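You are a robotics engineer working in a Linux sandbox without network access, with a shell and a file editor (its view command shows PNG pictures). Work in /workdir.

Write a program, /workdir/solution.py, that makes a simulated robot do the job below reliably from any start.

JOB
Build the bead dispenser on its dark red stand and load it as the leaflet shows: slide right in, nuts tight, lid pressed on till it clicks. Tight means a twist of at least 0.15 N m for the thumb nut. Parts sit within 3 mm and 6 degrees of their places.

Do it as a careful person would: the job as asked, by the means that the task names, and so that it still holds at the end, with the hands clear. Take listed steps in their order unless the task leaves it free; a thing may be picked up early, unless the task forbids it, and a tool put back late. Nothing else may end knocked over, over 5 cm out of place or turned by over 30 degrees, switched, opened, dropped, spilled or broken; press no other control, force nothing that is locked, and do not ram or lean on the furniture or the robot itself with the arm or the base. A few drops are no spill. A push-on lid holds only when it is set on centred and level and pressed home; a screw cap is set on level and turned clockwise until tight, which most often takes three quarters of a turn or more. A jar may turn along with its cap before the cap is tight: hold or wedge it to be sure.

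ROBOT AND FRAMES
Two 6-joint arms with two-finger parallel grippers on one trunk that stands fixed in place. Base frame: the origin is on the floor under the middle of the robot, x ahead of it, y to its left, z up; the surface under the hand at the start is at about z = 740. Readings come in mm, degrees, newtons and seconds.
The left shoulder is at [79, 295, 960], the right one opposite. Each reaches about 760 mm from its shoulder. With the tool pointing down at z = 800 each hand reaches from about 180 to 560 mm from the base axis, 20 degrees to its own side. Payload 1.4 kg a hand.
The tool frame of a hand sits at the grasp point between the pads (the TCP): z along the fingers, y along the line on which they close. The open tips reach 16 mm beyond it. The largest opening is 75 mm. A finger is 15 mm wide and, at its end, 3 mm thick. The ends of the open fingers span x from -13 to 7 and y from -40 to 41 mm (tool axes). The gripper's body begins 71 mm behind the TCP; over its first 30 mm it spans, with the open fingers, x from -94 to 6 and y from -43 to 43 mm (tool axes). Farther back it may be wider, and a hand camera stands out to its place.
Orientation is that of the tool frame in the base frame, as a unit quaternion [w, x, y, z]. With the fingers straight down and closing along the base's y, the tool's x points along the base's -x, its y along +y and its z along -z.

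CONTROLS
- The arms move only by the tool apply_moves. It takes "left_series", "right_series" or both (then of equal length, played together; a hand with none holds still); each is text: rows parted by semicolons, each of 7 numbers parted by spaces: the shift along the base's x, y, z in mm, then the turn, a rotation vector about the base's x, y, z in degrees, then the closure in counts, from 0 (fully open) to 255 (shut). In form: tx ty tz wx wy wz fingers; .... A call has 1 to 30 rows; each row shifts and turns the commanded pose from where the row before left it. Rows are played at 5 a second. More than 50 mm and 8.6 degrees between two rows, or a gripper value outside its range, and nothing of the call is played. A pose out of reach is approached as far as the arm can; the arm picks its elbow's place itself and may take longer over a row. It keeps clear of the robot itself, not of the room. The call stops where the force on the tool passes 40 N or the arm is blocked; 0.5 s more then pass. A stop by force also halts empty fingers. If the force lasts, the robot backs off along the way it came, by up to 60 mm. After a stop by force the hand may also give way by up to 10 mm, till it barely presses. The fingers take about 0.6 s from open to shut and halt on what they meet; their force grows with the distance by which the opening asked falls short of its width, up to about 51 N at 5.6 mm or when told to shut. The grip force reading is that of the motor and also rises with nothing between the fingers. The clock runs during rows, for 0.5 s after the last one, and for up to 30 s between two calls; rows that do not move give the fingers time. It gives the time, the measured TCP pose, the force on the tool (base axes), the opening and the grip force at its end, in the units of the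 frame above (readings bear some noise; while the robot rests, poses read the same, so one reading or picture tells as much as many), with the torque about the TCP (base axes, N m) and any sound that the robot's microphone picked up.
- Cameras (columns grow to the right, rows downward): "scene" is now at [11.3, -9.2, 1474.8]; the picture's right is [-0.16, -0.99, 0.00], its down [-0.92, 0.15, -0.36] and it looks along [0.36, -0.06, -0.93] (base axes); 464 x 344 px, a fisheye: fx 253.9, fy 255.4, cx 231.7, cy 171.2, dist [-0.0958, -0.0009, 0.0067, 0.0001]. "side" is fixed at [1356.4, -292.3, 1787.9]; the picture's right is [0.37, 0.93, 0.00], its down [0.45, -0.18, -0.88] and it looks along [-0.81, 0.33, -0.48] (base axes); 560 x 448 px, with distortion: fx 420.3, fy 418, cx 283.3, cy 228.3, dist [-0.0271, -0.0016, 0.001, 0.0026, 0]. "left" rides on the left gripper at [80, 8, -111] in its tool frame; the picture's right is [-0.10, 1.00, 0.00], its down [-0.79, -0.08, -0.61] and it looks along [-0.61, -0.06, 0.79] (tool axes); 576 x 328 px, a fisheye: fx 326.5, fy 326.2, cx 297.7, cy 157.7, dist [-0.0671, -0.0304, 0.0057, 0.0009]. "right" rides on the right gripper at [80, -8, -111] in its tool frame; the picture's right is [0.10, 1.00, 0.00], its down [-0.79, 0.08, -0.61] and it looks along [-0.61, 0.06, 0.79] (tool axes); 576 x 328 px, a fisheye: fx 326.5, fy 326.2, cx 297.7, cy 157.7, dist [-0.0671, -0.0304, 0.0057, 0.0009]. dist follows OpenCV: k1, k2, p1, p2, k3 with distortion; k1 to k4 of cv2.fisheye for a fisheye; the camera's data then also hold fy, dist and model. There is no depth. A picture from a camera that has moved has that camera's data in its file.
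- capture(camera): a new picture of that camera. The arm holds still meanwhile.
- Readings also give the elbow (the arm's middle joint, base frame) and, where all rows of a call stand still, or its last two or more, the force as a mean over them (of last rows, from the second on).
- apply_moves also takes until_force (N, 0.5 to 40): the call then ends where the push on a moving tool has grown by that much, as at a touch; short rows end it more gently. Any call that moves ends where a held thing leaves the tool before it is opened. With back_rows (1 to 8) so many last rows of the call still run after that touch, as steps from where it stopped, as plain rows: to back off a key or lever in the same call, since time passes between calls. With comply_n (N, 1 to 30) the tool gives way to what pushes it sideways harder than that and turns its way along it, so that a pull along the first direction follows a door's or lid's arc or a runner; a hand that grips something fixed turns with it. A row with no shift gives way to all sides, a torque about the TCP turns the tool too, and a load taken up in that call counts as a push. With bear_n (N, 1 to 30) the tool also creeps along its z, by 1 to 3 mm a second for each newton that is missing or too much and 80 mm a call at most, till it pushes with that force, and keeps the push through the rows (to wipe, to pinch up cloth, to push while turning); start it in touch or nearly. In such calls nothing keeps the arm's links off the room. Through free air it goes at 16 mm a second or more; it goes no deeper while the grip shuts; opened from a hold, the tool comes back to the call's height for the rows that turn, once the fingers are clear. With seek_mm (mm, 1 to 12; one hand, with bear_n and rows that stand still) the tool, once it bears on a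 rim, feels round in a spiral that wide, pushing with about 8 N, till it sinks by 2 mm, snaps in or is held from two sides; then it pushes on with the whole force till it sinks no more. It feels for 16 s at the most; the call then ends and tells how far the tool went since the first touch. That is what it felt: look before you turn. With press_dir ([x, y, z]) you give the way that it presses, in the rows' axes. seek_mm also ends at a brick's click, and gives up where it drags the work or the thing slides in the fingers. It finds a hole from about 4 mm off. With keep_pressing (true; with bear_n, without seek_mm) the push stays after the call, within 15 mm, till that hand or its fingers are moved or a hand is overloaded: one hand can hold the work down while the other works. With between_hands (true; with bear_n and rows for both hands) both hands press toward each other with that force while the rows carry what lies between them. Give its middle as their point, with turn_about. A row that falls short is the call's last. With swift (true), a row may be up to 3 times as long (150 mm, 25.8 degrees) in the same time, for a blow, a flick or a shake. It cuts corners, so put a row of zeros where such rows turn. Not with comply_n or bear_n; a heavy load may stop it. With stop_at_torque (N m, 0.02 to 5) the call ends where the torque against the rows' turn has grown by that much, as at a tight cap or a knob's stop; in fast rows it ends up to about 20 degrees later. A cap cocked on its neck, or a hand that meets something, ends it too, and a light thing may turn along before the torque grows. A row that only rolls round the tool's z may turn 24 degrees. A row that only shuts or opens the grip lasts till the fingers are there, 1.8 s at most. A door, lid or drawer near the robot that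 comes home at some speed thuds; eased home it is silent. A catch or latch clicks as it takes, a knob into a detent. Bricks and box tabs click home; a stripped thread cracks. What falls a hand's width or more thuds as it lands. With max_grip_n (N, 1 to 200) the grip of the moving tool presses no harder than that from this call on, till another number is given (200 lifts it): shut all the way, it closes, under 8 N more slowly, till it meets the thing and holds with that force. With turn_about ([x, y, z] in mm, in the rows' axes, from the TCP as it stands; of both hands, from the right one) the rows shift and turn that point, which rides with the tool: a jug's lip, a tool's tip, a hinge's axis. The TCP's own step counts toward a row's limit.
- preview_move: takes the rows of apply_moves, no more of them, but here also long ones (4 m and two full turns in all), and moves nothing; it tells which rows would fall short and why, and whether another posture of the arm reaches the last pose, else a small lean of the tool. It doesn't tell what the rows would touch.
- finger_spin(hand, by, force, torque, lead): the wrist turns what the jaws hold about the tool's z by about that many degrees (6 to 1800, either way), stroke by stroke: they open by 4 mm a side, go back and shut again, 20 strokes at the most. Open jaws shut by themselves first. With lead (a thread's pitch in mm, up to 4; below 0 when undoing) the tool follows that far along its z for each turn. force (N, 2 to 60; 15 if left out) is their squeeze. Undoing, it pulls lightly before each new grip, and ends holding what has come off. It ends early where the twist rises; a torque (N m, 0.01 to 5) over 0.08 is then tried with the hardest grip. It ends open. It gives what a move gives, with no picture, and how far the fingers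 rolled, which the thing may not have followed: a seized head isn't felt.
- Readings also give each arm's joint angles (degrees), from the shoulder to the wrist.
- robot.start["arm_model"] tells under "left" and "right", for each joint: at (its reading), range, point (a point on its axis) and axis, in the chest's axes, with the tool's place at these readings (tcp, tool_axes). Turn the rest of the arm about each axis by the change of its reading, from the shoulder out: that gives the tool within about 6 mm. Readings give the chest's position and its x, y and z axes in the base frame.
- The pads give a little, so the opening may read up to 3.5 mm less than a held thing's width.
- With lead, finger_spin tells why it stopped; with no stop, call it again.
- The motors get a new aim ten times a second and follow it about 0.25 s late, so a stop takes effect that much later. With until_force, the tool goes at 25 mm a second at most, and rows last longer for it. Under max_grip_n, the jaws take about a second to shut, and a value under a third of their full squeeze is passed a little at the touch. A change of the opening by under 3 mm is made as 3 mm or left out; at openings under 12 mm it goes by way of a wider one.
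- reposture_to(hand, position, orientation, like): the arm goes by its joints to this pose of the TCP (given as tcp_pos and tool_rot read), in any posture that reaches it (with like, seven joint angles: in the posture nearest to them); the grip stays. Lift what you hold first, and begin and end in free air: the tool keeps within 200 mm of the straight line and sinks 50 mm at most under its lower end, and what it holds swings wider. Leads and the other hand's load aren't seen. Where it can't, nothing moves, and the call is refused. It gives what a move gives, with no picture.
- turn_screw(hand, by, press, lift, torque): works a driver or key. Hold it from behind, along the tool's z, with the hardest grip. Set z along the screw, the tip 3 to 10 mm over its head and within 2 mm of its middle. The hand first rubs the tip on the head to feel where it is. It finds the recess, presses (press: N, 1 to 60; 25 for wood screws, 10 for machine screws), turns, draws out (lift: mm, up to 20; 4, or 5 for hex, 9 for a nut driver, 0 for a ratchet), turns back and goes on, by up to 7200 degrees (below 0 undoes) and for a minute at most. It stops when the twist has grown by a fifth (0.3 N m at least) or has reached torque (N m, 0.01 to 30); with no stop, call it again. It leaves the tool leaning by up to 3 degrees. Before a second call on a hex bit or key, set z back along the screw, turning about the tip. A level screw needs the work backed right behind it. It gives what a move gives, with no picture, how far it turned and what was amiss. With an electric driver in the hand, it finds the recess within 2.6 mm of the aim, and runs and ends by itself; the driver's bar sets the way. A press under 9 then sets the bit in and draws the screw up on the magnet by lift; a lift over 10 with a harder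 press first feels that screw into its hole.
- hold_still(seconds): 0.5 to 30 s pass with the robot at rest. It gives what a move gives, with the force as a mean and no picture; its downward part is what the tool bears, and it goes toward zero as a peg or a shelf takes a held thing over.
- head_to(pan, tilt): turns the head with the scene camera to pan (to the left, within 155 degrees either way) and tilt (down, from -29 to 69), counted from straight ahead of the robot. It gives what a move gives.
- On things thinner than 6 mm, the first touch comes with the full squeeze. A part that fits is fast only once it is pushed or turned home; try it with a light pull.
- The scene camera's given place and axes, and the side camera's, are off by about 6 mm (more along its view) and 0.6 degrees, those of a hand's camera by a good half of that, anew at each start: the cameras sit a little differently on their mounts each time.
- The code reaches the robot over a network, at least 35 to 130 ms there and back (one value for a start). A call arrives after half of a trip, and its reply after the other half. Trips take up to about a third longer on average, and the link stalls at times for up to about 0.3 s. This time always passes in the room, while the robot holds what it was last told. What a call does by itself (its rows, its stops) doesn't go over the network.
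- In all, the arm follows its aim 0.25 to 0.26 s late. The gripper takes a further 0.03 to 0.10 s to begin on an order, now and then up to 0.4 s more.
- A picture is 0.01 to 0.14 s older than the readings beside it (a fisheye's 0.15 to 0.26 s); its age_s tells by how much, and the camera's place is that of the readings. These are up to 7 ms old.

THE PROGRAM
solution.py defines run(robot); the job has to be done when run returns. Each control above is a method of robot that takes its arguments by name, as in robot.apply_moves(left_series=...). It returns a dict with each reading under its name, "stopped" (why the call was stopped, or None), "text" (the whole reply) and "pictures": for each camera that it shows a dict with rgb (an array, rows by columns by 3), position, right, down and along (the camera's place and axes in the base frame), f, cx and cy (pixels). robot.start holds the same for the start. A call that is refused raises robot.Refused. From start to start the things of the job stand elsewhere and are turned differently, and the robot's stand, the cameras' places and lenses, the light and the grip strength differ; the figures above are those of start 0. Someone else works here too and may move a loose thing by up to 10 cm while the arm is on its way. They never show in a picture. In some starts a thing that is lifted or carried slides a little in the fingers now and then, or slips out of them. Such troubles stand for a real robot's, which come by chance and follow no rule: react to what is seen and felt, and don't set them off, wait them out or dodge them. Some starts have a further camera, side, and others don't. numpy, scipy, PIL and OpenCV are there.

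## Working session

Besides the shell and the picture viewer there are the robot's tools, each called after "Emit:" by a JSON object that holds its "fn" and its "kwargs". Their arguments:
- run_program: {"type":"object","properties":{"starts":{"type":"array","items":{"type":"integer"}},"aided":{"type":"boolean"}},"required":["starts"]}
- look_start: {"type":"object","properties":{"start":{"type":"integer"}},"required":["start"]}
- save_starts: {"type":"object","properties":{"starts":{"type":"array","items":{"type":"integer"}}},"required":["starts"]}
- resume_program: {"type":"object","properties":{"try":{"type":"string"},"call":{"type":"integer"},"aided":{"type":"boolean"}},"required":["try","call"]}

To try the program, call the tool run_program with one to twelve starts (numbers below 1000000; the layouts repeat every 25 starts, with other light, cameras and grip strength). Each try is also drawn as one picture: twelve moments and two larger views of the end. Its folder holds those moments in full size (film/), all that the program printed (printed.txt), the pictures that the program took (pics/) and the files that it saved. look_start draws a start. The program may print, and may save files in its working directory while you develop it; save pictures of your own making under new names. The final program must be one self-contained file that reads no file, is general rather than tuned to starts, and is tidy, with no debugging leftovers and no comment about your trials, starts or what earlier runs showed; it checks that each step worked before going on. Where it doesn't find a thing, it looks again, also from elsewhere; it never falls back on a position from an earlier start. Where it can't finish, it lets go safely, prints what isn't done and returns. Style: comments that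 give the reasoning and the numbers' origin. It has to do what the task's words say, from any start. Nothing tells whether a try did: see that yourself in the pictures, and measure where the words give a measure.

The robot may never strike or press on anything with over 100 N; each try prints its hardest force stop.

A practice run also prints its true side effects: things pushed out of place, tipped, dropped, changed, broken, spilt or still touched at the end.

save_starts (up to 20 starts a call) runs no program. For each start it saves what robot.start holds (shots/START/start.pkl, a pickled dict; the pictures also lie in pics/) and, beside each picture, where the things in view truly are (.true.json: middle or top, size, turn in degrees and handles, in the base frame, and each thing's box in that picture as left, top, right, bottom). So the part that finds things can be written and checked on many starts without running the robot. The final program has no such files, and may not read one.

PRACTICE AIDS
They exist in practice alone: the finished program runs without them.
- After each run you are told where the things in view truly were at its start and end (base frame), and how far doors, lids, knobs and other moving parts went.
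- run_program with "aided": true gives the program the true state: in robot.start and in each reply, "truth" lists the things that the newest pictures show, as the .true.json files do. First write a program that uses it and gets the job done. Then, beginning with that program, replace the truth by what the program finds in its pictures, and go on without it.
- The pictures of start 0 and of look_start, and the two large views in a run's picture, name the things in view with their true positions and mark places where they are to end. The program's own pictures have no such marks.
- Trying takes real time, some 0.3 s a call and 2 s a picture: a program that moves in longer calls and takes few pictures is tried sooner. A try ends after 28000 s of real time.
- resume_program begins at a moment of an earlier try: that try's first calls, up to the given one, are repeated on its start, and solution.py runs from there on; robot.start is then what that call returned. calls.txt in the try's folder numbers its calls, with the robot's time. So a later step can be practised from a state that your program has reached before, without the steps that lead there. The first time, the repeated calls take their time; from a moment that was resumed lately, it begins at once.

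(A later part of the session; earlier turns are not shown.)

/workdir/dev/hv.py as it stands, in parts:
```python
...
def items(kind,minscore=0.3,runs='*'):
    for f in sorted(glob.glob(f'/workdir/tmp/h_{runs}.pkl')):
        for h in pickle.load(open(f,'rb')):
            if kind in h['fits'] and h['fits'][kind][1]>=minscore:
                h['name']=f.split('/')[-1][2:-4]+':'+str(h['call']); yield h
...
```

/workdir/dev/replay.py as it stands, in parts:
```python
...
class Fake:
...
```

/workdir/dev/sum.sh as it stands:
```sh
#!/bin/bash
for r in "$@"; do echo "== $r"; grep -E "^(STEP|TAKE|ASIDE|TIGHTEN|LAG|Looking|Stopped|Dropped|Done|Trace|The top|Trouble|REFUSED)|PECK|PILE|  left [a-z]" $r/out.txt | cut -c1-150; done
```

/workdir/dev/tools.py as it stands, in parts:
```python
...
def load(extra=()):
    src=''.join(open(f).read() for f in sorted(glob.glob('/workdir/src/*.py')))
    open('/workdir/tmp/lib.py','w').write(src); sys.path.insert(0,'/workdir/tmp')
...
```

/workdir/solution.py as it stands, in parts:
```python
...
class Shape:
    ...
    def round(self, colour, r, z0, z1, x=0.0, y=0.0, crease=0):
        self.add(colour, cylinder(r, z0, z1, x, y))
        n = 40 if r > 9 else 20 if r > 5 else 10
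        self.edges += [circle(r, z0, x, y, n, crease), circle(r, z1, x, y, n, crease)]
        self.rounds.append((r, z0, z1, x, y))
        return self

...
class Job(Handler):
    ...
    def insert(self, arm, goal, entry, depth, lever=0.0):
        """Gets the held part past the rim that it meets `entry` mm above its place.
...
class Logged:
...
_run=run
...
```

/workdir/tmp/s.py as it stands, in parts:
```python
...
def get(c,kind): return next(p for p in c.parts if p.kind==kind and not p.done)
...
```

```bash
cd /workdir; dev/sum.sh runs/016_start{0,5,14,27,42} | grep -v "^TAKE\|^STEP bead" | cut -c1-125
```

```text
== runs/016_start0
STEP slide 107.7
  PECK [0. 0.] False at [ 0.34  0.22 -8.07] [7.5, -4.3, -0.1] TRUE [0.3 0.3 0. ] tilt 1
  left slide 0.97 72 [-0.46 -1.29  0.39 -0.48  0.36 -0.26] TRUE [ 0.6 -0.4 -0.1] tilt 0
STEP cover 155.0
  PECK [0. 0.] False at [ 0.45  0.87 -5.53] [0.2, -0.7, 0.4] TRUE [ 0.6  0.5 -0.3] tilt 0
  left cover 0.82 93 [-0.06  0.99 -0.09  0.22 -0.1   0.1 ] TRUE [ 0.6 -0.1  0. ] tilt 0
STEP nut 1 191.4
  PECK [0. 0.] False at [ 0.56 -0.32 -4.76] [5.0, -3.2, 2.7] TRUE [0.9 0.7 0.2] tilt 0
  left nut 0.74 96 [ 0.81 -0.3   0.08  1.22  1.39 -0.  ] TRUE [1.  1.  0.1] tilt 0
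TIGHTEN left 35 0 120
  left nut 0.72 95 [ 0.24  0.85 -0.41  0.89  1.2  -0.  ] TRUE [-0.2  0.4  0.3] tilt 0
STEP nut 2 555.3
  PECK [0. 0.] False at [ 0.47  1.55 -5.87] [6.0, -1.6, 5.9] TRUE [-1.1  0.5 -0.9] tilt 0
  left nut 0.78 94 [-0.04  0.8  -0.29 -1.67  1.25  0.  ] TRUE [-0.5  0.1 -0.3] tilt 0
TIGHTEN left 5 0 120
  left nut 0.81 94 [ 0.08  0.5  -0.95 -0.84  1.02 -0.  ] TRUE [-0.1  0.2 -0.2] tilt 0
STEP catch cup 846.7
Looking again for the cup: the hand can't get down to it
== runs/016_start5
STEP slide 87.2
ASIDE [332.89 133.38 740.  ]
Looking again for the slide: it slipped out of the fingers
  PECK [0. 0.] False at [-0.44  1.85 -4.12] [3.1, 1.0, 1.1] TRUE [-0.1 -0.6 -0.8] tilt 2
  left slide 1.0 89 [ 0.21  0.04 -0.29  0.23 -0.47 -0.08] TRUE [ 0.5  0.1 -0.8] tilt 0
STEP cover 138.1
  PECK [0. 0.] False at [ 0.36  0.26 -7.4 ] [3.0, -1.9, 0.7] TRUE [0.3 0.4 0.7] tilt 1
  left cover 0.75 105 [ 0.42 -0.12  0.51 -0.23 -0.31 -0.1 ] TRUE [-0.4 -0.6  0.6] tilt 0
STEP nut 1 219.1
  PECK [0. 0.] False at [1.05 1.51 2.22] [0.7, 0.0, 11.0] TRUE [ 2.1 -2.   1.2] tilt 3
  PECK [0. 0.] True at [1.83 1.58 2.57] [3.5, 1.7, 6.9] TRUE [ 2.1 -1.4  1.6] tilt 3
  PECK [-1.23 -1.76] False at [-2.04 -2.08 -2.95] [3.2, 0.0, 6.9] TRUE [ 2.4 -2.   2. ] tilt 0
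  left nut 0.77 95 [-0.4  -0.04  1.01 -0.64  0.44  0.  ] TRUE [ 0.5 -0.3  1. ] tilt 0
TIGHTEN right 30 55 175
  left nut 0.89 95 [ 0.34 -0.22 -0.19 -0.63  0.24 -0.  ] TRUE [0.6 0.4 0.5] tilt 0
STEP nut 2 227.5
  PECK [0. 0.] False at [ 0.9   0.65 -3.96] [-7.8, 5.3, 6.0] TRUE [-0.2  0.9  1. ] tilt 0
  left nut 0.94 99 [ 1.44 -0.21  0.62 -0.17  0.4  -0.  ] TRUE [0.7 1.5 0.6] tilt 0
TIGHTEN left 25 0 120
  left nut 0.88 95 [ 1.46 -0.06 -0.27  0.26  1.36  0.  ] TRUE [0.6 1.6 0.4] tilt 0
STEP catch cup 803.8
  left cup 0.85 58 [-0.79 -0.06  0.94  0.43  0.22  0.  ] TRUE [0.3 0.5 1.2] tilt 0
STEP tube 810.7
  PECK [0. 0.] False at [ 0.25 -0.53 -6.05] [0.1, 1.5, 2.1] TRUE [0.2 1.7 0.2] tilt 0
  left tube 0.49 104 [-0.4  -0.16  0.67 -0.26  0.97  0.  ] TRUE [-0.5  1.3  1.4] tilt 0
  left tube 0.71 79 [-0.07  0.17  0.33 -0.03  0.21 -0.  ] TRUE [-0.7  1.1  1. ] tilt 0
  left tube 0.7 75 [ 0.18 -0.01  0.44  0.04  0.02  0.  ] TRUE [-0.5  1.2  1.1] tilt 0
Looking again for the bead: it isn't where it was
  left tube 0.7 88 [-0.83 -0.37 -0.43 -0.78  0.57 -0.  ] TRUE [-0.7  0.6  0.3] tilt 0
STEP count of the beads 995.2
  PILE right 0 0.75 0.0
STEP lid 995.2
  left lid 0.81 73 [-0.38 -0.08  0.4  -0.72 -0.71 -0.  ] TRUE [ 1.  -1.7  0.5] tilt 0
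Done: the dispenser is built and loaded.
== runs/016_start14
STEP slide 95.1
  PECK [0. 0.] False at [-0.38  0.69 -8.88] [2.1, -1.0, 0.0] TRUE [-0.2 -0.3  0.2] tilt 1
  left slide 0.99 39 [ 0.28 -0.41 -0.03  0.33 -0.56  0.63] TRUE [ 0.   0.1 -0.5] tilt 0
STEP cover 151.2
  PECK [0. 0.] False at [0.42 2.4  5.53] [0.9, -0.6, 8.6] TRUE [-2.7 -1.6  3.6] tilt 3
  PECK [0. 0.] True at [-2.14  2.56 -6.38] [-4.1, 2.8, -1.8] TRUE [-2.8 -2.2  3.5] tilt 2
  left cover 0.74 102 [ 1.77 -1.59  0.07 -0.51 -0.95  0.06] TRUE [1.  0.6 0.2] tilt 0
STEP nut 1 198.9
  PECK [0. 0.] False at [ 0.14  0.29 -4.99] [2.2, -0.7, 4.6] TRUE [0.3 0.2 0. ] tilt 0
  left nut 0.73 95 [-0.3   0.54  0.46  0.19  0.78 -0.  ] TRUE [-0.  -0.2  0.5] tilt 0
TIGHTEN left 40 0 120
  left nut 0.77 94 [-0.66  0.46  0.19  0.24  0.32  0.  ] TRUE [ 0.1 -0.6  0.9] tilt 0
STEP nut 2 482.6
  PECK [0. 0.] False at [ 0.49  1.55 -5.58] [1.7, 1.8, 7.6] TRUE [-1.1  0.6 -0.6] tilt 0
  left nut 0.85 93 [ 0.31  1.39 -0.31 -1.39  0.49 -0.  ] TRUE [-1.1  0.4 -0.3] tilt 0
TIGHTEN left 5 0 120
  left nut 0.87 94 [ 0.2   0.65 -0.99 -0.99  1.34  0.  ] TRUE [-0.3  0.4 -0.3] tilt 0
STEP catch cup 780.2
LAG [ 0.08 -0.81 -2.51 -0.2  -2.71 -2.69] None
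  left cup 0.68 71 [ 0.87 -0.35  1.22 -0.5  -1.63 -0.  ] TRUE [ 0.5 -0.1  0.5] tilt 0
STEP tube 819.6
  PECK [0. 0.] False at [ 3.09 -1.79  0.21] [1.7, 0.6, 8.8] TRUE [-1.9 -0.3  0.5] tilt 1
  PECK [0. 0.] True at [ 2.24 -1.51  0.58] [2.7, -0.5, 7.2] TRUE [-2.  -0.5  0.9] tilt 2
  PECK [-0.05  0.15] False at [-0.59  1.55 -7.4 ] [-2.7, -0.1, 0.4] TRUE [-2.5 -0.8  0.9] tilt 1
  left tube 0.63 97 [-0.1   1.11  0.66 -0.87  0.   -0.  ] TRUE [-2.2 -0.1  1.4] tilt 0
  left tube 0.49 64 [ 1.48 -1.6   0.61  0.73  0.24 -0.  ] TRUE [1.6 1.6 1.3] tilt 0
  left tube 0.39 67 [ 1.11 -1.1   0.3   0.5   0.24 -0.  ] TRUE [1.  1.3 1. ] tilt 0
  left tube 0.33 58 [ 0.66 -1.1   0.06  0.44  0.66  0.  ] TRUE [0.9 1.1 0.8] tilt 0
  left tube 0.4 72 [-0.85 -0.62 -0.59 -1.08  0.57  0.  ] TRUE [-0.7 -0.4  0.1] tilt 0
STEP count of the beads 883.6
  PILE left 0 0.86 0.0
STEP lid 984.5
  left lid 0.8 72 [ 1.48  0.04  3.31 -0.14 -0.32 -0.  ] TRUE [-0.6  0.4  3.7] tilt 0
  left lid 0.78 80 [-0.75 -1.03 -0.28  1.24 -0.95  0.  ] TRUE [ 0.7 -1.9  0.1] tilt 0
Done: the dispenser is built and loaded.
== runs/016_start27
STEP slide 89.3
ASIDE [424.8   70.16 740.  ]
  PECK [0. 0.] False at [ 0.11  1.75 -1.53] [-1.3, -0.7, 4.4] 
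  PECK [0. 0.] True at [ 0.74 -1.83 -8.74] [-4.7, -0.8, -1.6] 
  left slide 0.92 80 [ 0.4  -0.09 -0.12  0.01  0.2  -0.08] 
STEP cover 126.4
  PECK [0. 0.] False at [ 0.34 -0.45 -6.29] [0.0, 0.4, 0.2] 
  left cover 0.7 105 [ 0.08  0.2   0.39 -0.23 -0.29 -0.22] 
STEP nut 1 217.1
Looking again for the nut: it isn't where it was
  PECK [0. 0.] False at [-0.31  0.24 -4.01] [-1.1, 0.2, 10.4] 
  left nut 0.67 96 [-0.5   0.35  0.45 -0.41  1.01 -0.  ] 
TIGHTEN right 50 75 150
  left nut 0.71 98 [ 0.55 -0.62 -0.23  0.94  0.83 -0.  ] 
STEP nut 2 260.3
  PECK [0. 0.] False at [ 0.3  -0.51 -3.91] [-4.8, 3.0, 2.8] 
  left nut 0.9 99 [ 1.3  -1.08  0.51 -0.05  0.57  0.  ] 
TIGHTEN left 50 10 115
  left nut 0.94 96 [ 1.2  -0.87 -0.19 -0.01 -0.01  0.  ] 
STEP catch cup 956.3
LAG [ 1.67 -1.22 -0.1  -2.13 -1.56 -2.91] None
  left cup 0.78 57 [-0.54 -0.1   0.59  0.39  0.34  0.  ] 
STEP tube 966.8
  PECK [0. 0.] False at [-0.78 -1.11 -7.67] [-0.2, -1.4, 2.1] 
  left tube 0.63 100 [ 0.6  -0.13  1.48 -0.29  0.72 -0.  ] 
  left tube 0.6 79 [ 1.13  0.54  1.63 -0.14  0.44 -0.  ] 
  left tube 0.57 67 [ 0.74  0.73  1.25 -0.16  0.7  -0.  ] 
  left tube 0.59 68 [ 0.33  1.21  1.44 -0.15  0.54 -0.  ] 
STEP count of the beads 966.8
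  PILE right 0 0.0 0.0
  PILE left 0 0.39 0.0
STEP lid 1161.4
  left lid 0.87 70 [-1.12  2.22  0.28  0.37  0.35  0.  ] 
  left lid 0.76 78 [-2.18  1.83  0.05  1.13 -1.3   0.  ] 
  left lid 0.88 78 [-0.8   1.15 -0.9   0.67  1.19 -0.  ] 
Done: the dispenser is built and loaded.
== runs/016_start42
STEP slide 83.2
Looking again for the slide: it isn't where it was
  PECK [0. 0.] False at [ 0.32  0.75 -7.5 ] [-1.1, 0.2, 0.8] TRUE [-0.4 -0.3 -1.3] tilt 1
  left slide 0.99 76 [-0.5  -0.1   0.14  0.33 -0.1  -0.14] TRUE [ 0.8  0.5 -0.4] tilt 0
STEP cover 129.3
  PECK [0. 0.] False at [-0.36  0.4  -6.58] [-1.8, 0.8, -0.6] TRUE [0.3 0.2 0.7] tilt 0
  left cover 0.73 99 [ 0.56 -0.11  0.33 -0.42 -0.2   0.03] TRUE [-0.1 -0.3  0.4] tilt 0
STEP nut 1 129.3
  PECK [0. 0.] False at [ 0.47 -0.94 -6.6 ] [1.9, -2.2, 5.8] TRUE [ 1.1  0.8 -1.6] tilt 0
  left nut 0.85 94 [ 0.22 -0.25 -0.61  0.21  0.32 -0.  ] TRUE [ 0.7  0.1 -0.6] tilt 0
TIGHTEN right 0 5 125
  left nut 0.8 93 [ 0.12  0.4  -0.73 -0.31  0.74 -0.  ] TRUE [ 0.3 -0.4 -0. ] tilt 0
STEP nut 2 129.3
  PECK [0. 0.] False at [-0.97  1.58 -6.28] [-0.8, 0.7, 2.2] TRUE [ 0.  -2.3 -1.3] tilt 0
  left nut 0.75 94 [-0.81  0.85 -0.44 -0.56 -0.21 -0.  ] TRUE [ 0.5 -1.7 -0.4] tilt 0
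TIGHTEN right 0 25 145
  left nut 0.84 94 [-0.88  0.38 -1.14  0.07  0.78 -0.  ] TRUE [ 0.8 -1.2 -0.4] tilt 0
TIGHTEN right 0 25 145
  left nut 0.86 94 [-0.79  0.27 -0.97 -0.01  0.81 -0.  ] TRUE [ 0.8 -1.1 -0.3] tilt 0
  left nut 0.87 94 [-0.78  0.21 -0.95  0.08  0.61 -0.  ] TRUE [ 0.9 -1.1 -0.2] tilt 0
STEP catch cup 129.3
  left cup 0.86 45 [-0.08  0.49  0.29  0.03  0.02  0.  ] TRUE [ 0.5 -1.1  0.6] tilt 0
STEP tube 129.3
  PECK [0. 0.] False at [-0.91 -1.09 -6.45] [-0.5, 0.6, 2.3] TRUE [ 1.5 -0.6 -2.2] tilt 0
  left tube 0.69 96 [-0.16  0.18  0.13  0.4  -0.21  0.  ] TRUE [ 0.6 -0.8  0.8] tilt 0
  left tube 0.76 97 [ 1.11 -0.46 -0.08 -0.08 -1.25 -0.  ] TRUE [ 0.4 -0.3  0.6] tilt 0
  left tube 0.73 97 [ 1.14 -0.74 -0.09 -0.15 -1.12 -0.  ] TRUE [ 0.5 -0.   0.6] tilt 0
  left tube 0.77 99 [ 1.18 -0.26  0.01  0.17 -1.11 -0.  ] TRUE [ 0.3 -0.2  0.7] tilt 0
STEP count of the beads 129.3
  PILE left 0 0.8 0.0
STEP lid 1058.8
  left lid 0.75 76 [ 0.18  0.2   0.08 -0.83  0.23  0.  ] TRUE [ 0.8 -1.8  0.4] tilt 0
Done: the dispenser is built and loaded.
```

```bash
cd /workdir; ls -l --time-style=full-iso runs/016_start3/pics/*.png | awk '{print $7,$9}' | cut -c1-8,19- | sed 's#runs/016_start3/pics/##' | awk 'NR%8==1' | tr '\n' ' '; echo; grep -n "STEP lid" runs/016_start3/out.txt; awk '/STEP lid/{f=1} f' runs/016_start3/out.txt | head -60 | cut -c1-160; tail -3 runs/016_start3/calls.txt
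```

```text
00:00:00 000_left.png 00:00:00 018_right.png 00:00:00 047_right.png 00:00:00 072_left.png 00:00:00 1004_right.png 00:00:00 1091_right.png 00:00:00 1112_right.png 00:00:00 119_right.png 00:00:00 1255_right.png 00:00:00 127_left.png 00:00:00 135_left.png 00:00:00 1426_right.png 00:00:00 1445_right.png 00:00:00 1535_right.png 00:00:00 1595_right.png 00:00:00 1613_right.png 00:00:00 166_left.png 00:00:00 1756_right.png 00:00:00 1774_right.png 00:00:00 1868_right.png 00:00:00 202_left.png 00:00:00 409_left.png 00:00:00 428_left.png 00:00:00 477_left.png 00:00:00 692_left.png 00:00:00 712_left.png 00:00:00 744_left.png 00:00:00 770_left.png 00:00:00 812_left.png 00:00:00 840_left.png 00:00:00 870_right.png 00:00:00 895_right.png 00:00:00 919_right.png 00:00:00 968_right.png 
441:STEP lid 1516.1
STEP lid 1516.1
TAKE lid right 11.6 45 125 [ 477.32 -269.58  740.78]
  refit 0.83 0.83 74 [ 7.78  1.38 -2.98 -0.19  0.07 -0.  ]
  refit 0.86 0.86 74 [ 0.32  0.45 -0.22 -0.1   0.14 -0.  ]
  refit 0.91 0.91 71 [ 0.24 -0.87 -0.7   0.12 -0.16  0.  ]
  refit 0.92 0.92 69 [-0.01  0.42 -0.11  0.07 -0.06  0.  ]
  closed 40.5 [1.26 0.01 0.31]
   held 0.86 47 [ 0.08  0.12  0.91 -0.05  0.27 -0.  ] anchor 0.83 199
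   held 0.82 47 [ 0.27 -0.16  0.1   0.32 -0.47  0.  ] anchor 1.0 9
   held 0.79 47 [ 0.04 -0.03 -0.07 -0.01 -0.33 -0.  ] anchor 0.0 0
  mouth 0.4 97 [ 1.56 -2.07  1.25]
   held 0.76 47 [-0.11  0.15  0.01 -0.05 -0.13 -0.  ] anchor 1.0 8
  line [ 0.44  0.55  1.17 -0.13 -0.37  0.07] TRUE [ 3.  -0.   1.8] tilt 1
     low 27.2 [-0.3   0.03  0.01 -0.32 -0.3  -0.04] [1.9, 1.2, 2.0]
     low 25.3 [ 0.36  0.22  1.9  -0.28 -0.44 -0.02] [0.0, 0.1, 1.7]
     low 23.3 [-0.02  0.01  1.35 -0.28 -0.44 -0.02] [0.8, 1.2, 1.3]
     low 21.4 [-0.05  0.55  1.56 -0.26 -0.33  0.14] [-5.7, -2.8, -0.5]
     low 19.4 [ 0.56  0.75  3.44 -0.18 -0.41  0.03] [-0.6, -0.5, 3.0]
     low 17.5 [ 1.9   1.89  5.51  0.29 -0.92  0.19] [3.3, 2.1, 6.2]
     low 15.6 [ 1.81  1.66  7.35  0.5  -1.13  0.17] [3.2, 2.3, 4.7]
     low 13.6 [ 1.45  1.36  8.42  0.69 -1.4  -0.11] [3.0, 1.2, 5.2]
     low 11.7 [ 0.34  0.48  6.92  0.65 -1.3  -0.06] [4.4, 2.8, 6.1]
     low 9.7 [ 1.11  1.07  8.4   0.86 -1.62 -0.04] [3.1, 2.5, 6.1]
     low 7.8 [ 0.99  1.1  10.22  1.19 -2.01  0.05] [2.5, 2.7, 7.8]
     low 5.8 [ 1.13  1.09 11.66  1.18 -2.01  0.06] [2.6, 2.4, 9.1]
     low 3.9 [ 1.16  0.84 13.55  1.44 -2.36  0.03] [0.3, 1.6, 8.4]
   held 0.73 47 [-0.02 -0.05  0.01 -0.13  0.08  0.  ] anchor 1.0 8
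  line [ 0.07  1.15  0.43 -0.07  0.14  0.11] TRUE [ 0.8 -0.9  2.1] tilt 1
   held 0.8 47 [-0.01 -0.02  0.02  0.05  0.09 -0.  ] anchor 1.0 8
  line [-0.01  0.46 -0.18  0.16  0.23 -0.16] TRUE [1.5 0.  2.5] tilt 1
     low 25.8 [-1.4  -0.34 -2.43  0.09  0.28 -0.18] [5.4, 3.8, 1.0]
     low 23.8 [-0.74 -0.38 -0.85  0.09  0.28 -0.13] [-3.3, -1.4, -0.9]
     low 21.9 [-0.06  0.18  1.24  0.09  0.28 -0.15] [-4.5, -3.3, 0.0]
     low 19.9 [ 0.81  0.52  2.2   0.15  0.07 -0.19] [-0.1, -0.6, 1.5]
     low 17.9 [ 1.37  1.06  1.38  0.41 -0.43  0.15] [1.0, 0.7, 2.2]
     low 15.9 [ 1.63  1.09  3.23  0.65 -0.85  0.17] [4.2, 3.6, 4.2]
     low 13.9 [ 1.63  1.51  4.92  0.75 -0.82  0.21] [3.9, 1.9, 3.8]
     low 11.9 [ 1.9   1.35  6.93  1.07 -1.37  0.14] [4.9, 4.4, 4.6]
     low 9.9 [ 2.24  1.04  8.41  1.14 -1.62  0.14] [3.8, 2.6, 6.1]
     low 7.9 [ 2.09  1.21 10.13  1.34 -1.93  0.15] [2.8, 1.6, 8.0]
     low 6.0 [ 1.58  1.3  11.9   1.54 -2.4  -0.04] [-4.1, -3.0, 5.3]
     low 4.0 [ 1.31  1.58 13.98  1.85 -2.54 -0.07] [3.6, 1.1, 7.1]
   held 0.75 47 [ 0.01 -0.08  0.   -0.09  0.08 -0.  ] anchor 1.0 8
  line [ 0.24  1.04  0.27  0.07  0.06 -0.07] TRUE [-0.1 -0.8  0.9] tilt 1
   held 0.79 47 [-0.04  0.02 -0.01 -0.04 -0.06 -0.  ] anchor 1.0 8
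  line [ 0.31  0.9   0.4   0.04 -0.01 -0.08] TRUE [ 0.1 -0.7  1.1] tilt 1
     low 26.5 [-0.04  0.5   1.87 -0.05  0.03 -0.07] [-3.6, -2.7, 0.8]
     low 24.6 [-1.05 -0.42  1.61 -0.2   0.14 -0.13] [0.5, 0.6, 0.2]
     low 22.7 [-0.6  -0.13  1.03 -0.26  0.34 -0.08] [-5.7, -4.5, -1.0]
     low 20.8 [ 0.11  0.01  2.76 -0.23  0.24 -0.08] [-0.9, 0.0, 1.4]
     low 18.9 [ 1.29  0.72  3.83  0.01 -0.22 -0.03] [0.6, 0.1, 2.3]
     low 17.0 [ 0.92  0.77  2.33  0.16 -0.18 -0.08] [5.5, 2.3, 3.2]
     low 15.1 [ 1.32  1.04  4.09  0.39 -0.6  -0.07] [4.7, 2.6, 4.4]
     low 13.3 [ 1.68  1.09  5.57  0.46 -0.84 -0.08] [4.0, 2.2, 4.9]
     low 11.4 [ 1.79  1.28  7.14  0.84 -1.22 -0.09] [4.3, 3.0, 5.9]
     low 9.5 [ 1.98  0.75  8.85  0.93 -1.88  0.14] [3.4, 2.3, 6.3]
     low 7.6 [ 1.82  1.1  10.64  1.06 -2.11  0.26] [3.7, 2.6, 7.1]
     low 5.7 [ 1.56  1.45 11.89  1.21 -2.23  0.3 ] [2.8, 1.7, 7.9]
     low 3.8 [ 1.73  0.78 13.6   1.3  -2.58  0.34] [1.0, 1.2, 8.0]
   held 0.79 47 [-0.03 -0.05  0.   -0.08  0.18 -0.  ] anchor 1.0 8
1851 3133.7 s apply_moves
1852 3134.0 s capture
1853 3137.6 s apply_moves
```

View /workdir/runs/016_start3/film.png

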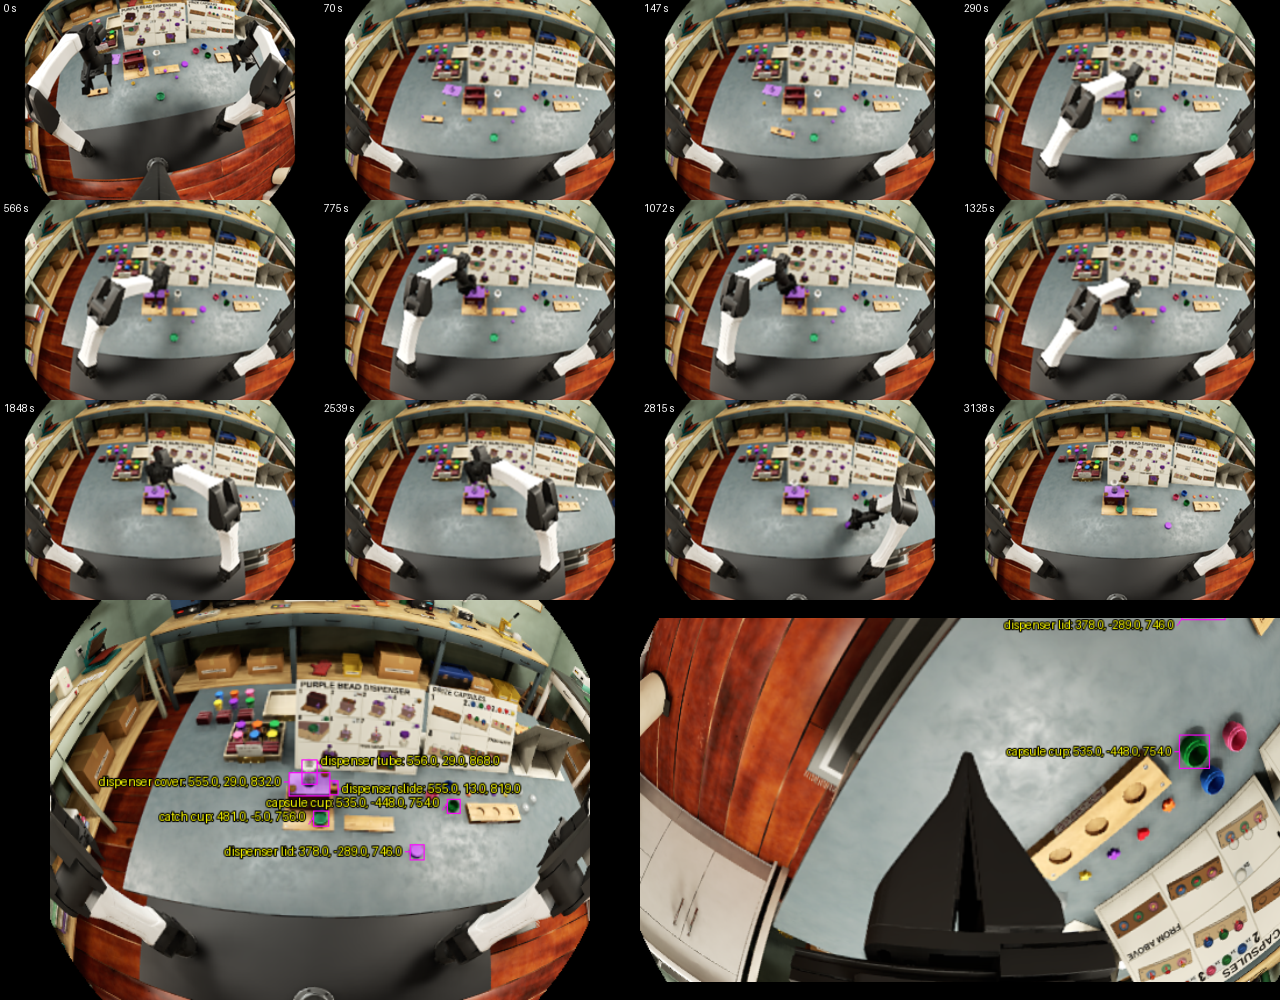

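```bash
cd /workdir; cat > tmp/prof.py <<'E'
import sys; sys.path.insert(0,'/workdir/dev')
from replay import *
import time,resource
run=sys.argv[1]
m=types.ModuleType('sol'); exec(compile(open(run+'/solution.py').read(),'sol','exec'),m.__dict__)
fake=Fake(pickle.load(open(run+'/log.pkl','rb'))); m.time=types.SimpleNamespace(sleep=lambda t:0,process_time=lambda:0)
print('rss after load',resource.getrusage(0).ru_maxrss//1024)
ga=Fake.__getattr__; T=[time.process_time(),0]
def g(s,n):
    t=time.process_time(); r=resource.getrusage(0).ru_maxrss//1024
    if t-T[0]>1.0 or r>T[1]+30: print(s.i,n,round(t-T[0],1),'total',round(t),'rss',r,file=sys.stderr); T[1]=r
    T[0]=t; return ga(s,n)
Fake.__getattr__=g; os.chdir('/tmp'); cv2.setNumThreads(1)
try:
    with contextlib.redirect_stdout(io.StringIO()): m._run(m.Logged(fake) if 0 else fake) if setattr(fake,'truth',None) is None else 0
except End as e: print(e)
print(fake.i,time.process_time())
E
timeout 400 python3 tmp/prof.py runs/016_start3; ps aux --sort=-%cpu | head -5
```

```text
rss after load 211
1853 39.618433849
USER       PID %CPU %MEM    VSZ   RSS TTY      STAT START   TIME COMMAND
root        51 25.7  0.0      0     0 ?        S    13:13 128:30 [kswapd0]
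root       353  0.9  0.0      0     0 ?        I<   13:13   4:47 [kworker/1:1H-kblockd]
root         1  0.2  0.3  66108 13728 ?        S<Ll 13:13   1:29 /process_api --firecracker-init --addr 0.0.0.0:2024 --max-ws-buffer-size 32768 --block-local-connections --log-vsock-port 5002 --control-vsock-port 5001 --listen-vsock-port 2024 --tcp-readiness-only --auth-required0 apply_moves 0.0 total 0 rss 213
10 apply_moves 0.4 total 1 rss 248
17 apply_moves 0.6 total 2 rss 316
40 apply_moves 13.5 total 16 rss 441
```

```bash
cd /workdir; for r in 3 42 14 27 5; do echo "== $r"; grep -E "^TIGHTEN|  turn" runs/016_start$r/out.txt | awk '/TIGHTEN/{for(i=(n>9?n-9:0);i<n;i++)print L[i]; print; n=0; next}{L[n++]=$0} END{for(i=(n>9?n-9:0);i<n;i++)print L[i]}' | cut -c1-120; done
```

```text
== 3
TIGHTEN left 50 10 105
  turn 60 6.9 0.0 [0.0, -0.03, -0.03] [4.6, -3.0, -1.4] stopped in row 18 (left hand): the torque grew by the amount
  turn 29 7.0 20.4 [-0.17, -0.01, 0.11] [4.7, -3.3, 0.9] 
  turn 93 7.3 20.4 [0.07, 0.01, 0.48] [-8.3, 1.5, -0.2] 
  turn 29 7.4 20.7 [-0.07, -0.18, 0.1] [4.6, -4.0, -1.2] 
  turn 93 7.6 20.2 [0.18, 0.05, 0.58] [-2.6, -0.4, 1.6] 
  turn 29 7.7 20.9 [0.1, 0.17, 0.18] [6.1, -5.7, 0.8] 
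  turn 0 7.7 19.7 [0.05, -0.08, 0.03] [-4.2, 4.0, -0.7] stopped in row 3 (left hand): the torque grew by the amount 
  turn 29 7.8 20.9 [0.03, 0.1, 0.18] [3.1, -2.7, 0.4] 
  turn 77 8.0 0.0 [-0.04, -0.02, 0.0] [2.4, -0.7, -0.4] stopped in row 21 (left hand): the held thing left the tool;
TIGHTEN left 50 10 105
  turn 94 0.3 19.9 [0.05, 0.02, 0.27] [-0.9, -0.9, 2.0] 
  turn 93 0.5 19.7 [-0.04, -0.16, 0.54] [-9.4, 2.0, -0.4] 
  turn 28 0.6 21.1 [0.0, 0.03, 0.26] [4.9, -4.1, 0.6] 
  turn 2 0.7 19.6 [-0.06, -0.15, -0.15] [-6.0, 7.3, -1.2] stopped in row 3 (left hand): the torque grew by the amount 
  turn 28 0.7 21.1 [0.07, -0.01, 0.33] [5.5, -5.6, -0.5] 
  turn 2 0.8 19.6 [0.0, -0.16, -0.04] [-4.7, 4.4, -3.1] stopped in row 4 (left hand): the torque grew by the amount 
TIGHTEN left 25 0 120
  turn 30 5.6 19.7 [0.07, -0.01, 0.05] [3.6, -3.4, 3.6] 
  turn 119 5.9 21.0 [-0.15, -0.01, 0.06] [-7.0, 2.9, 0.1] 
  turn 119 6.3 19.9 [-0.04, 0.18, 0.04] [-6.7, 2.9, -0.5] 
  turn 119 6.6 20.0 [0.01, 0.29, -0.03] [-4.3, 1.6, -0.3] 
  turn 119 6.9 20.2 [-0.01, 0.24, 0.04] [-2.9, 0.2, 1.5] 
  turn 69 7.1 0.0 [-0.03, -0.06, -0.01] [0.3, -0.2, -0.2] stopped in row 20 (left hand): the held thing left the tool;
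  turn 119 7.4 20.4 [0.01, 0.13, 0.07] [3.3, -1.5, 1.2] 
  turn 119 7.8 20.6 [-0.06, 0.29, 0.05] [-5.5, 2.2, -0.5] 
  turn 119 8.1 20.7 [-0.05, 0.23, 0.12] [-6.9, 2.3, 0.6] 
TIGHTEN left 25 0 120
  turn 82 1.7 0.0 [0.01, -0.07, 0.0] [-0.1, 0.4, 0.4] stopped in row 15 (left hand): the held thing left the tool;
  turn 119 2.1 21.1 [-0.04, -0.08, 0.24] [-8.4, 2.5, 0.0] 
  turn 118 2.4 21.1 [-0.04, 0.07, 0.26] [-8.0, 2.4, -0.6] 
  turn 118 2.7 21.1 [0.0, 0.15, 0.31] [-2.9, 0.5, -0.1] 
  turn 28 2.8 21.1 [-0.03, 0.09, 0.33] [4.0, -3.6, 5.5] 
  turn 28 2.9 21.1 [-0.19, -0.17, 0.24] [-5.9, 2.3, 0.1] 
  turn 118 3.2 21.1 [-0.11, 0.2, 0.29] [-6.2, 1.5, 0.2] 
  turn 4 3.3 19.7 [-0.04, -0.17, 0.08] [-7.6, 4.2, -1.8] stopped in row 5 (left hand): the torque grew by the amount 
  turn 28 3.3 21.1 [-0.13, -0.06, 0.31] [4.0, -3.2, 1.8] 
== 42
TIGHTEN right 0 5 125
  turn 29 4.6 21.1 [-0.24, -0.09, 0.07] [-3.9, 2.6, 0.5] 
  turn 75 4.8 20.0 [0.09, 0.17, -0.05] [-3.0, 2.0, -0.7] stopped in row 15 (right hand): the torque grew by the amoun
  turn 29 4.9 20.7 [-0.07, -0.26, 0.07] [-1.1, 0.3, 1.2] 
  turn 119 5.2 20.7 [-0.32, -0.11, 0.02] [3.3, -0.5, 0.3] 
  turn 119 5.5 20.0 [-0.2, -0.11, 0.08] [1.0, -0.2, 0.2] 
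  turn 118 5.8 21.1 [-0.08, -0.31, 0.07] [3.2, -0.5, 0.9] 
  turn 87 6.1 19.6 [-0.06, 0.25, -0.07] [-1.2, 0.4, 1.2] stopped in row 26 (right hand): the torque grew by the amoun
  turn 1 6.1 20.0 [0.11, 0.01, -0.02] [0.4, -1.2, 1.2] stopped in row 4 (right hand): the torque grew by the amount
  turn 1 6.2 20.0 [-0.09, 0.05, -0.1] [2.3, 0.1, 0.1] stopped in row 4 (right hand): the torque grew by the amount
TIGHTEN right 0 25 145
  turn 118 5.7 20.0 [-0.15, -0.19, 0.03] [2.3, -1.1, 3.5] 
  turn 119 6.0 21.1 [0.03, -0.3, 0.03] [-3.0, 1.1, 0.4] 
  turn 119 6.3 20.4 [-0.06, -0.25, 0.1] [3.0, -0.9, 2.3] 
  turn 119 6.6 20.4 [0.03, -0.29, 0.12] [-0.3, -0.6, 0.1] 
  turn 118 7.0 20.7 [-0.02, -0.29, 0.18] [0.7, -1.0, 1.7] 
  turn 118 7.3 20.7 [-0.1, -0.13, 0.18] [3.0, -0.3, 1.7] 
  turn 118 7.6 20.7 [-0.06, -0.34, 0.22] [3.3, -0.7, 0.3] 
  turn 118 8.0 21.1 [-0.01, -0.08, 0.29] [3.4, -1.5, 2.5] 
  turn 29 8.0 20.0 [-0.12, 0.29, 0.08] [5.9, -0.8, 3.3] 
TIGHTEN right 0 25 145
  turn 118 0.3 21.1 [0.06, -0.19, 0.32] [-1.8, -0.4, 0.3] 
  turn 28 0.4 21.1 [-0.19, -0.02, 0.35] [5.9, 1.2, 1.1] 
  turn 27 0.5 21.1 [-0.18, -0.08, 0.37] [-4.5, 1.8, 0.4] 
== 14
TIGHTEN left 40 0 120
  turn 119 4.3 19.8 [-0.19, 0.09, 0.06] [-7.3, 2.0, 0.4] 
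  turn 119 4.6 20.8 [-0.2, 0.03, 0.09] [-7.4, 3.0, -0.9] 
  turn 119 5.0 20.8 [-0.13, 0.03, 0.02] [-9.8, 2.4, -0.4] 
  turn 119 5.3 19.8 [-0.22, 0.11, 0.06] [-8.3, 2.4, 0.0] 
  turn 119 5.6 20.8 [0.08, 0.18, 0.08] [-7.3, 0.9, 0.0] 
  turn 119 6.0 19.8 [-0.14, 0.17, 0.11] [-7.6, 1.3, -0.3] 
  turn 118 6.3 21.1 [-0.06, -0.05, 0.41] [-10.0, 2.6, 0.2] 
  turn 28 6.4 21.1 [0.1, 0.23, 0.35] [4.2, -4.4, 0.5] 
  turn 28 6.4 21.1 [0.02, -0.06, 0.46] [2.9, -2.7, 0.4] 
TIGHTEN left 5 0 120
  turn 119 4.6 20.8 [0.09, 0.01, 0.08] [-4.0, 1.7, -0.7] 
  turn 119 5.0 19.8 [-0.04, -0.34, 0.09] [-7.7, 4.1, -0.5] 
  turn 119 5.3 21.1 [-0.13, -0.26, 0.06] [4.6, -2.2, 2.4] 
  turn 119 5.6 19.8 [-0.08, -0.13, 0.05] [0.3, 0.9, 0.0] 
  turn 119 5.9 19.8 [-0.15, -0.27, 0.08] [4.6, -1.3, 0.0] 
  turn 118 6.3 21.1 [0.14, -0.06, 0.22] [-6.6, 1.3, -0.8] 
  turn 13 6.3 19.8 [-0.13, -0.07, -0.05] [-5.5, 2.5, 0.3] stopped in row 6 (left hand): the torque grew by the amount 
  turn 13 6.4 19.8 [0.06, 0.1, -0.04] [5.2, -2.3, 0.5] stopped in row 8 (left hand): the torque grew by the amount 
  turn 26 6.5 19.8 [-0.01, 0.05, 0.42] [-5.4, 2.3, 0.1] 
== 27
TIGHTEN right 50 75 150
  turn 74 4.9 20.9 [-0.23, 0.08, 0.1] [-4.8, -3.1, 0.7] 
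  turn 74 5.2 19.7 [0.17, -0.07, 0.07] [-7.3, -5.2, 1.9] 
  turn 74 5.4 20.9 [-0.13, 0.23, 0.07] [-4.1, -4.5, 0.0] 
  turn 74 5.6 20.9 [-0.23, -0.13, 0.06] [-5.1, -3.8, -0.3] 
  turn 74 5.8 19.7 [0.01, -0.03, 0.06] [-6.3, -4.3, 0.1] 
  turn 74 6.0 20.9 [-0.07, -0.18, 0.13] [-6.6, -5.7, 0.4] 
  turn 73 6.2 20.4 [0.12, 0.16, 0.62] [1.3, -2.2, 0.5] 
  turn 27 6.3 20.4 [-0.02, 0.17, 0.66] [7.5, -0.2, 1.1] 
  turn 20 6.3 19.7 [0.33, -0.09, 0.05] [-4.0, -1.7, -1.4] stopped in row 12 (right hand): the torque grew by the amoun
TIGHTEN left 50 10 115
  turn 104 4.3 19.9 [-0.15, 0.0, 0.08] [-8.3, 0.5, -0.1] 
  turn 104 4.6 20.4 [0.0, 0.2, 0.1] [-0.5, -0.5, 0.3] 
  turn 104 4.9 21.1 [-0.09, 0.06, 0.07] [-8.2, 2.7, 0.8] 
  turn 104 5.2 19.9 [0.14, 0.13, 0.07] [-5.6, 0.9, 0.2] 
  turn 104 5.5 19.7 [-0.16, 0.13, 0.04] [-8.7, 1.8, -0.4] 
  turn 103 5.8 21.1 [-0.12, 0.2, 0.08] [-5.2, 0.8, 0.7] 
  turn 104 6.1 21.1 [-0.2, -0.15, 0.39] [-10.6, 1.7, -0.7] 
  turn 1 6.1 19.7 [0.05, -0.06, -0.05] [-4.7, 4.8, -0.9] stopped in row 3 (left hand): the torque grew by the amount 
  turn 27 6.2 19.9 [0.15, -0.04, 0.73] [2.1, -5.6, 1.4] 
== 5
TIGHTEN right 30 55 175
  turn 119 4.3 21.1 [-0.11, 0.41, 0.09] [7.4, 4.7, 2.3] 
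  turn 119 4.6 20.5 [-0.15, -0.04, 0.07] [-2.9, -3.4, -0.2] 
  turn 119 5.0 19.8 [-0.14, 0.1, 0.07] [-6.8, -4.8, 1.1] 
  turn 119 5.3 20.9 [-0.14, 0.19, 0.09] [-4.8, -4.1, 0.4] 
  turn 119 5.6 20.9 [-0.08, -0.01, 0.05] [-6.8, -4.7, 0.0] 
  turn 119 6.0 19.6 [-0.07, -0.18, 0.1] [-8.0, -5.6, -0.3] 
  turn 34 6.1 21.1 [0.17, 0.02, -0.03] [-5.8, -2.7, -1.2] stopped in row 12 (right hand): the torque grew by the amoun
  turn 27 6.1 19.6 [0.17, -0.13, 0.55] [-5.5, -3.3, 0.4] 
  turn 1 6.2 21.1 [0.09, -0.21, -0.16] [-6.7, -2.8, -2.0] stopped in row 4 (right hand): the torque grew by the amount
TIGHTEN left 25 0 120
  turn 119 4.3 20.9 [-0.1, 0.06, 0.07] [-6.4, 3.4, -0.5] 
  turn 120 4.6 19.6 [0.2, 0.19, 0.08] [-6.6, 0.5, -0.7] 
  turn 119 5.0 20.9 [-0.12, 0.26, 0.07] [-4.9, 2.6, -0.6] 
  turn 119 5.3 20.9 [-0.2, 0.27, 0.06] [-4.7, 3.0, 0.6] 
  turn 119 5.6 19.8 [-0.13, 0.04, 0.05] [-2.1, 0.5, 0.9] 
  turn 119 6.0 20.0 [-0.03, -0.02, 0.15] [-7.6, 2.3, 0.9] 
  turn 16 6.0 21.1 [0.11, 0.0, -0.01] [0.9, -0.6, 1.2] stopped in row 6 (left hand): the torque grew by the amount 
  turn 26 6.1 20.0 [0.16, -0.14, 0.14] [-0.5, -0.1, 1.3] stopped in row 13 (left hand): the torque grew by the amount
  turn 27 6.2 20.0 [0.16, -0.12, 0.58] [3.7, -3.2, 1.6] 
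```

```bash
cd /workdir; python3 - <<'E'
import pickle
for run in ('runs/016_start42','runs/016_start3'):
    L=[e for e in pickle.load(open(run+'/log.pkl','rb')) if e[0]!='note']
    print(run,[i for i,e in enumerate(L) if i and 'stop_at_torque' in e[1]])
    for i,e in enumerate(L):
        if i and 'stop_at_torque' in e[1] and e[2]['stopped'] and run.endswith('42'): print(i,e[2]['text']); break
    for i,e in enumerate(L):
        if e[0]=='capture' and 200<i<760:
            n=[(t['centre'],t['yaw']) for t in e[2].get('truth',[]) if t['name']=='thumb nut' and t['centre'][2]>800]
            if n and any('stop_at_torque' in x[1] for x in L[i-6:i+6]): print(i,n)
E
sed -n 1,3p runs/016_start42/calls.txt
```

```text
runs/016_start42 [158, 162, 166, 170, 174, 178, 182, 186, 190, 194, 198, 202, 206, 210, 214, 218, 222, 226, 230, 234, 238, 239, 243, 247, 251, 298, 302, 306, 310, 314, 318, 322, 326, 330, 334, 338, 342, 346, 350, 354, 358, 362, 366, 370, 374, 378, 379, 383, 384, 388, 389, 393, 394, 398, 399, 403, 404, 408, 409, 413, 426, 430, 434]
198 clock: 354.7
left_tcp_pos: [201.9, 525.7, 1010.3]
left_tool_rot: [0.019, -0.501, 0.865, -0.005]
left_force: [0.0, -0.2, 0.0]
left_ft_torque: [0.03, 0.01, -0.02]
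left_opening: 0.0
left_grip_force: 42.4
left_joint angles: [-59.0, 7.2, 0.0, 89.8, 81.4, 88.4, 1.2]
left_elbow: [87.0, 346.1, 1221.9]
right_tcp_pos: [402.1, -427.4, 847.1]
right_tool_rot: [0.014, 0.72, 0.693, -0.02]
right_force: [-2.2, 2.1, 0.0]
right_ft_torque: [0.14, 0.24, -0.02]
right_opening: 20.0
right_grip_force: 54.7
right_joint angles: [-25.5, 28.8, 0.0, 98.8, 51.6, 92.7, 66.7]
right_elbow: [193.0, -363.1, 1191.0]
right joints allow a turn about the tool's z of: [50.0, -190.0]
chest position: [0.1, 0.1, 960.1]
chest axes: [[1.0, 0.0, -0.0001], [0.0, 1.0, 0.0], [0.0001, 0.0, 1.0]]
head pan, tilt: [0.0, 55.1]
stopped in row 16 (right hand): the torque grew by the amount asked; the commanded pose is now the measured one
255 [([402.0, -423.0, 834.0], -168.0)]
257 [([402.0, -423.0, 834.0], -168.0)]
293 [([402.0, -423.0, 834.0], -168.0), ([426.0, -320.0, 840.0], 141.0)]
295 [([402.0, -423.0, 834.0], -168.0), ([426.0, -320.0, 840.0], 141.0)]
417 [([402.0, -423.0, 834.0], -168.0), ([426.0, -320.0, 834.0], 78.0)]
419 [([402.0, -423.0, 834.0], -168.0), ([426.0, -320.0, 834.0], 78.0)]
421 [([402.0, -423.0, 834.0], -168.0), ([426.0, -320.0, 834.0], 78.0)]
423 [([402.0, -423.0, 834.0], -168.0), ([426.0, -320.0, 834.0], 78.0)]
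438 [([402.0, -423.0, 834.0], -168.0), ([426.0, -320.0, 834.0], 76.0)]
439 [([402.0, -423.0, 834.0], -168.0), ([426.0, -320.0, 834.0], 76.0)]
runs/016_start3 [182, 186, 190, 194, 198, 202, 206, 210, 214, 218, 222, 226, 230, 234, 238, 242, 246, 250, 254, 258, 262, 266, 270, 274, 278, 282, 286, 290, 294, 298, 302, 306, 310, 314, 318, 322, 326, 339, 343, 347, 351, 355, 359, 438, 442, 446, 450, 454, 458, 462, 466, 470, 474, 478, 482, 486, 490, 494, 498, 502, 506, 510, 514, 515, 519, 520, 524, 525, 529, 530, 534, 538, 539, 543, 544, 548, 549, 562, 566, 570, 574, 578, 582, 586, 590, 594, 598, 602, 606, 610, 614, 618, 622, 626, 630]
330 [([583.0, -15.0, 834.0], -142.0)]
332 [([583.0, -15.0, 834.0], -142.0)]
334 [([583.0, -15.0, 834.0], -142.0)]
336 [([583.0, -15.0, 834.0], -142.0)]
363 [([583.0, -15.0, 834.0], -144.0)]
364 [([583.0, -15.0, 834.0], -144.0)]
433 [([527.0, 75.0, 840.0], -156.0), ([583.0, -15.0, 834.0], -144.0)]
435 [([527.0, 75.0, 840.0], -156.0), ([583.0, -15.0, 834.0], -144.0)]
553 [([527.0, 75.0, 834.0], 149.0), ([583.0, -15.0, 834.0], -144.0)]
555 [([527.0, 75.0, 834.0], 149.0), ([583.0, -15.0, 834.0], -144.0)]
557 [([527.0, 75.0, 834.0], 149.0), ([583.0, -15.0, 834.0], -144.0)]
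559 [([527.0, 75.0, 834.0], 149.0), ([583.0, -15.0, 834.0], -144.0)]
634 [([527.0, 75.0, 834.0], 140.0), ([583.0, -15.0, 834.0], -144.0)]
635 [([527.0, 75.0, 834.0], 140.0), ([583.0, -15.0, 834.0], -144.0)]
1 5.4 s apply_moves
2 8.4 s apply_moves
3 9.9 s head_to
```

```bash
cd /workdir; cp solution.py tmp/sol_016.py; cat > solution.py <<'E'
import pickle,numpy as np
def run(robot):
    L=[e for e in pickle.load(open('/workdir/runs/016_start42/log.pkl','rb')) if e[0]!='note']
    calls=[(e[0],e[1]) for e in L]; del L
    def nut():
        r=robot.capture(camera='right')
        return [(t['centre'][2],t['yaw']) for t in r['truth'] if t['name']=='thumb nut' and t['centre'][1]>-370]
    def show(tag,r):
        print(tag,r['right_joint angles'][6],r['right_opening'],r['right_grip_force'],r['right_ft_torque'],r['right_force'],r['right_tcp_pos'],(r['stopped'] or '')[:50],nut(),flush=True)
    for i in range(296,392):
        n,k=calls[i]
        if n=='capture': continue
        r=getattr(robot,n)(**k)
        if 'stop_at_torque' in k and i>355: show(i,r)
    # 392 shuts the jaws; then small steps
    r=robot.apply_moves(**calls[392][1]); show('shut',r)
    for a in [-2]*10+[0,0]+[-6]*5+[0]:
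        r=robot.apply_moves(right_series=f'0 0 0 0 0 {a} 255; 0 0 0 0 0 0 255; 0 0 0 0 0 0 255'); show(f'step {a}',r)
E
python3 - <<'E'
import pickle
L=[e for e in pickle.load(open('/workdir/runs/016_start42/log.pkl','rb')) if e[0]!='note']
for i in range(384,396): print(i,L[i][0],{k:(v[:60] if isinstance(v,str) else v) for k,v in L[i][1].items()})
E
```

```text
384 apply_moves {'right_series': '-0.032 -0.250 0.049 -0.009 -0.189 -3.745 255; -0.032 -0.250 ', 'stop_at_torque': 0.2}
385 apply_moves {'right_series': '0.000 0.000 0.000 0.000 0.000 0.000 146; 0.000 0.000 0.000 0'}
386 apply_moves {'right_series': '0.034 0.078 0.967 0.003 0.074 1.420 146; 0.055 0.497 -0.090 '}
387 apply_moves {'right_series': '0.000 0.000 0.000 0.000 0.000 0.000 255; 0.000 0.000 0.000 0', 'max_grip_n': 200}
388 apply_moves {'right_series': '-0.019 0.424 -1.493 0.035 0.145 0.059 255; 0.177 -0.060 -0.1', 'stop_at_torque': 0.2}
389 apply_moves {'right_series': '-0.032 -0.250 0.049 -0.009 -0.189 -3.745 255; -0.032 -0.250 ', 'stop_at_torque': 0.2}
390 apply_moves {'right_series': '0.000 0.000 0.000 0.000 0.000 0.000 146; 0.000 0.000 0.000 0'}
391 apply_moves {'right_series': '0.036 0.082 0.965 0.004 0.078 1.483 146; 0.055 0.497 -0.089 '}
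392 apply_moves {'right_series': '0.000 0.000 0.000 0.000 0.000 0.000 255; 0.000 0.000 0.000 0', 'max_grip_n': 200}
393 apply_moves {'right_series': '-0.659 0.104 -1.533 0.080 0.148 0.104 255; 0.177 -0.060 -0.1', 'stop_at_torque': 0.2}
394 apply_moves {'right_series': '-0.032 -0.250 0.049 -0.009 -0.189 -3.745 255; -0.032 -0.250 ', 'stop_at_torque': 0.2}
395 apply_moves {'right_series': '0.000 0.000 0.000 0.000 0.000 0.000 146; 0.000 0.000 0.000 0'}
```

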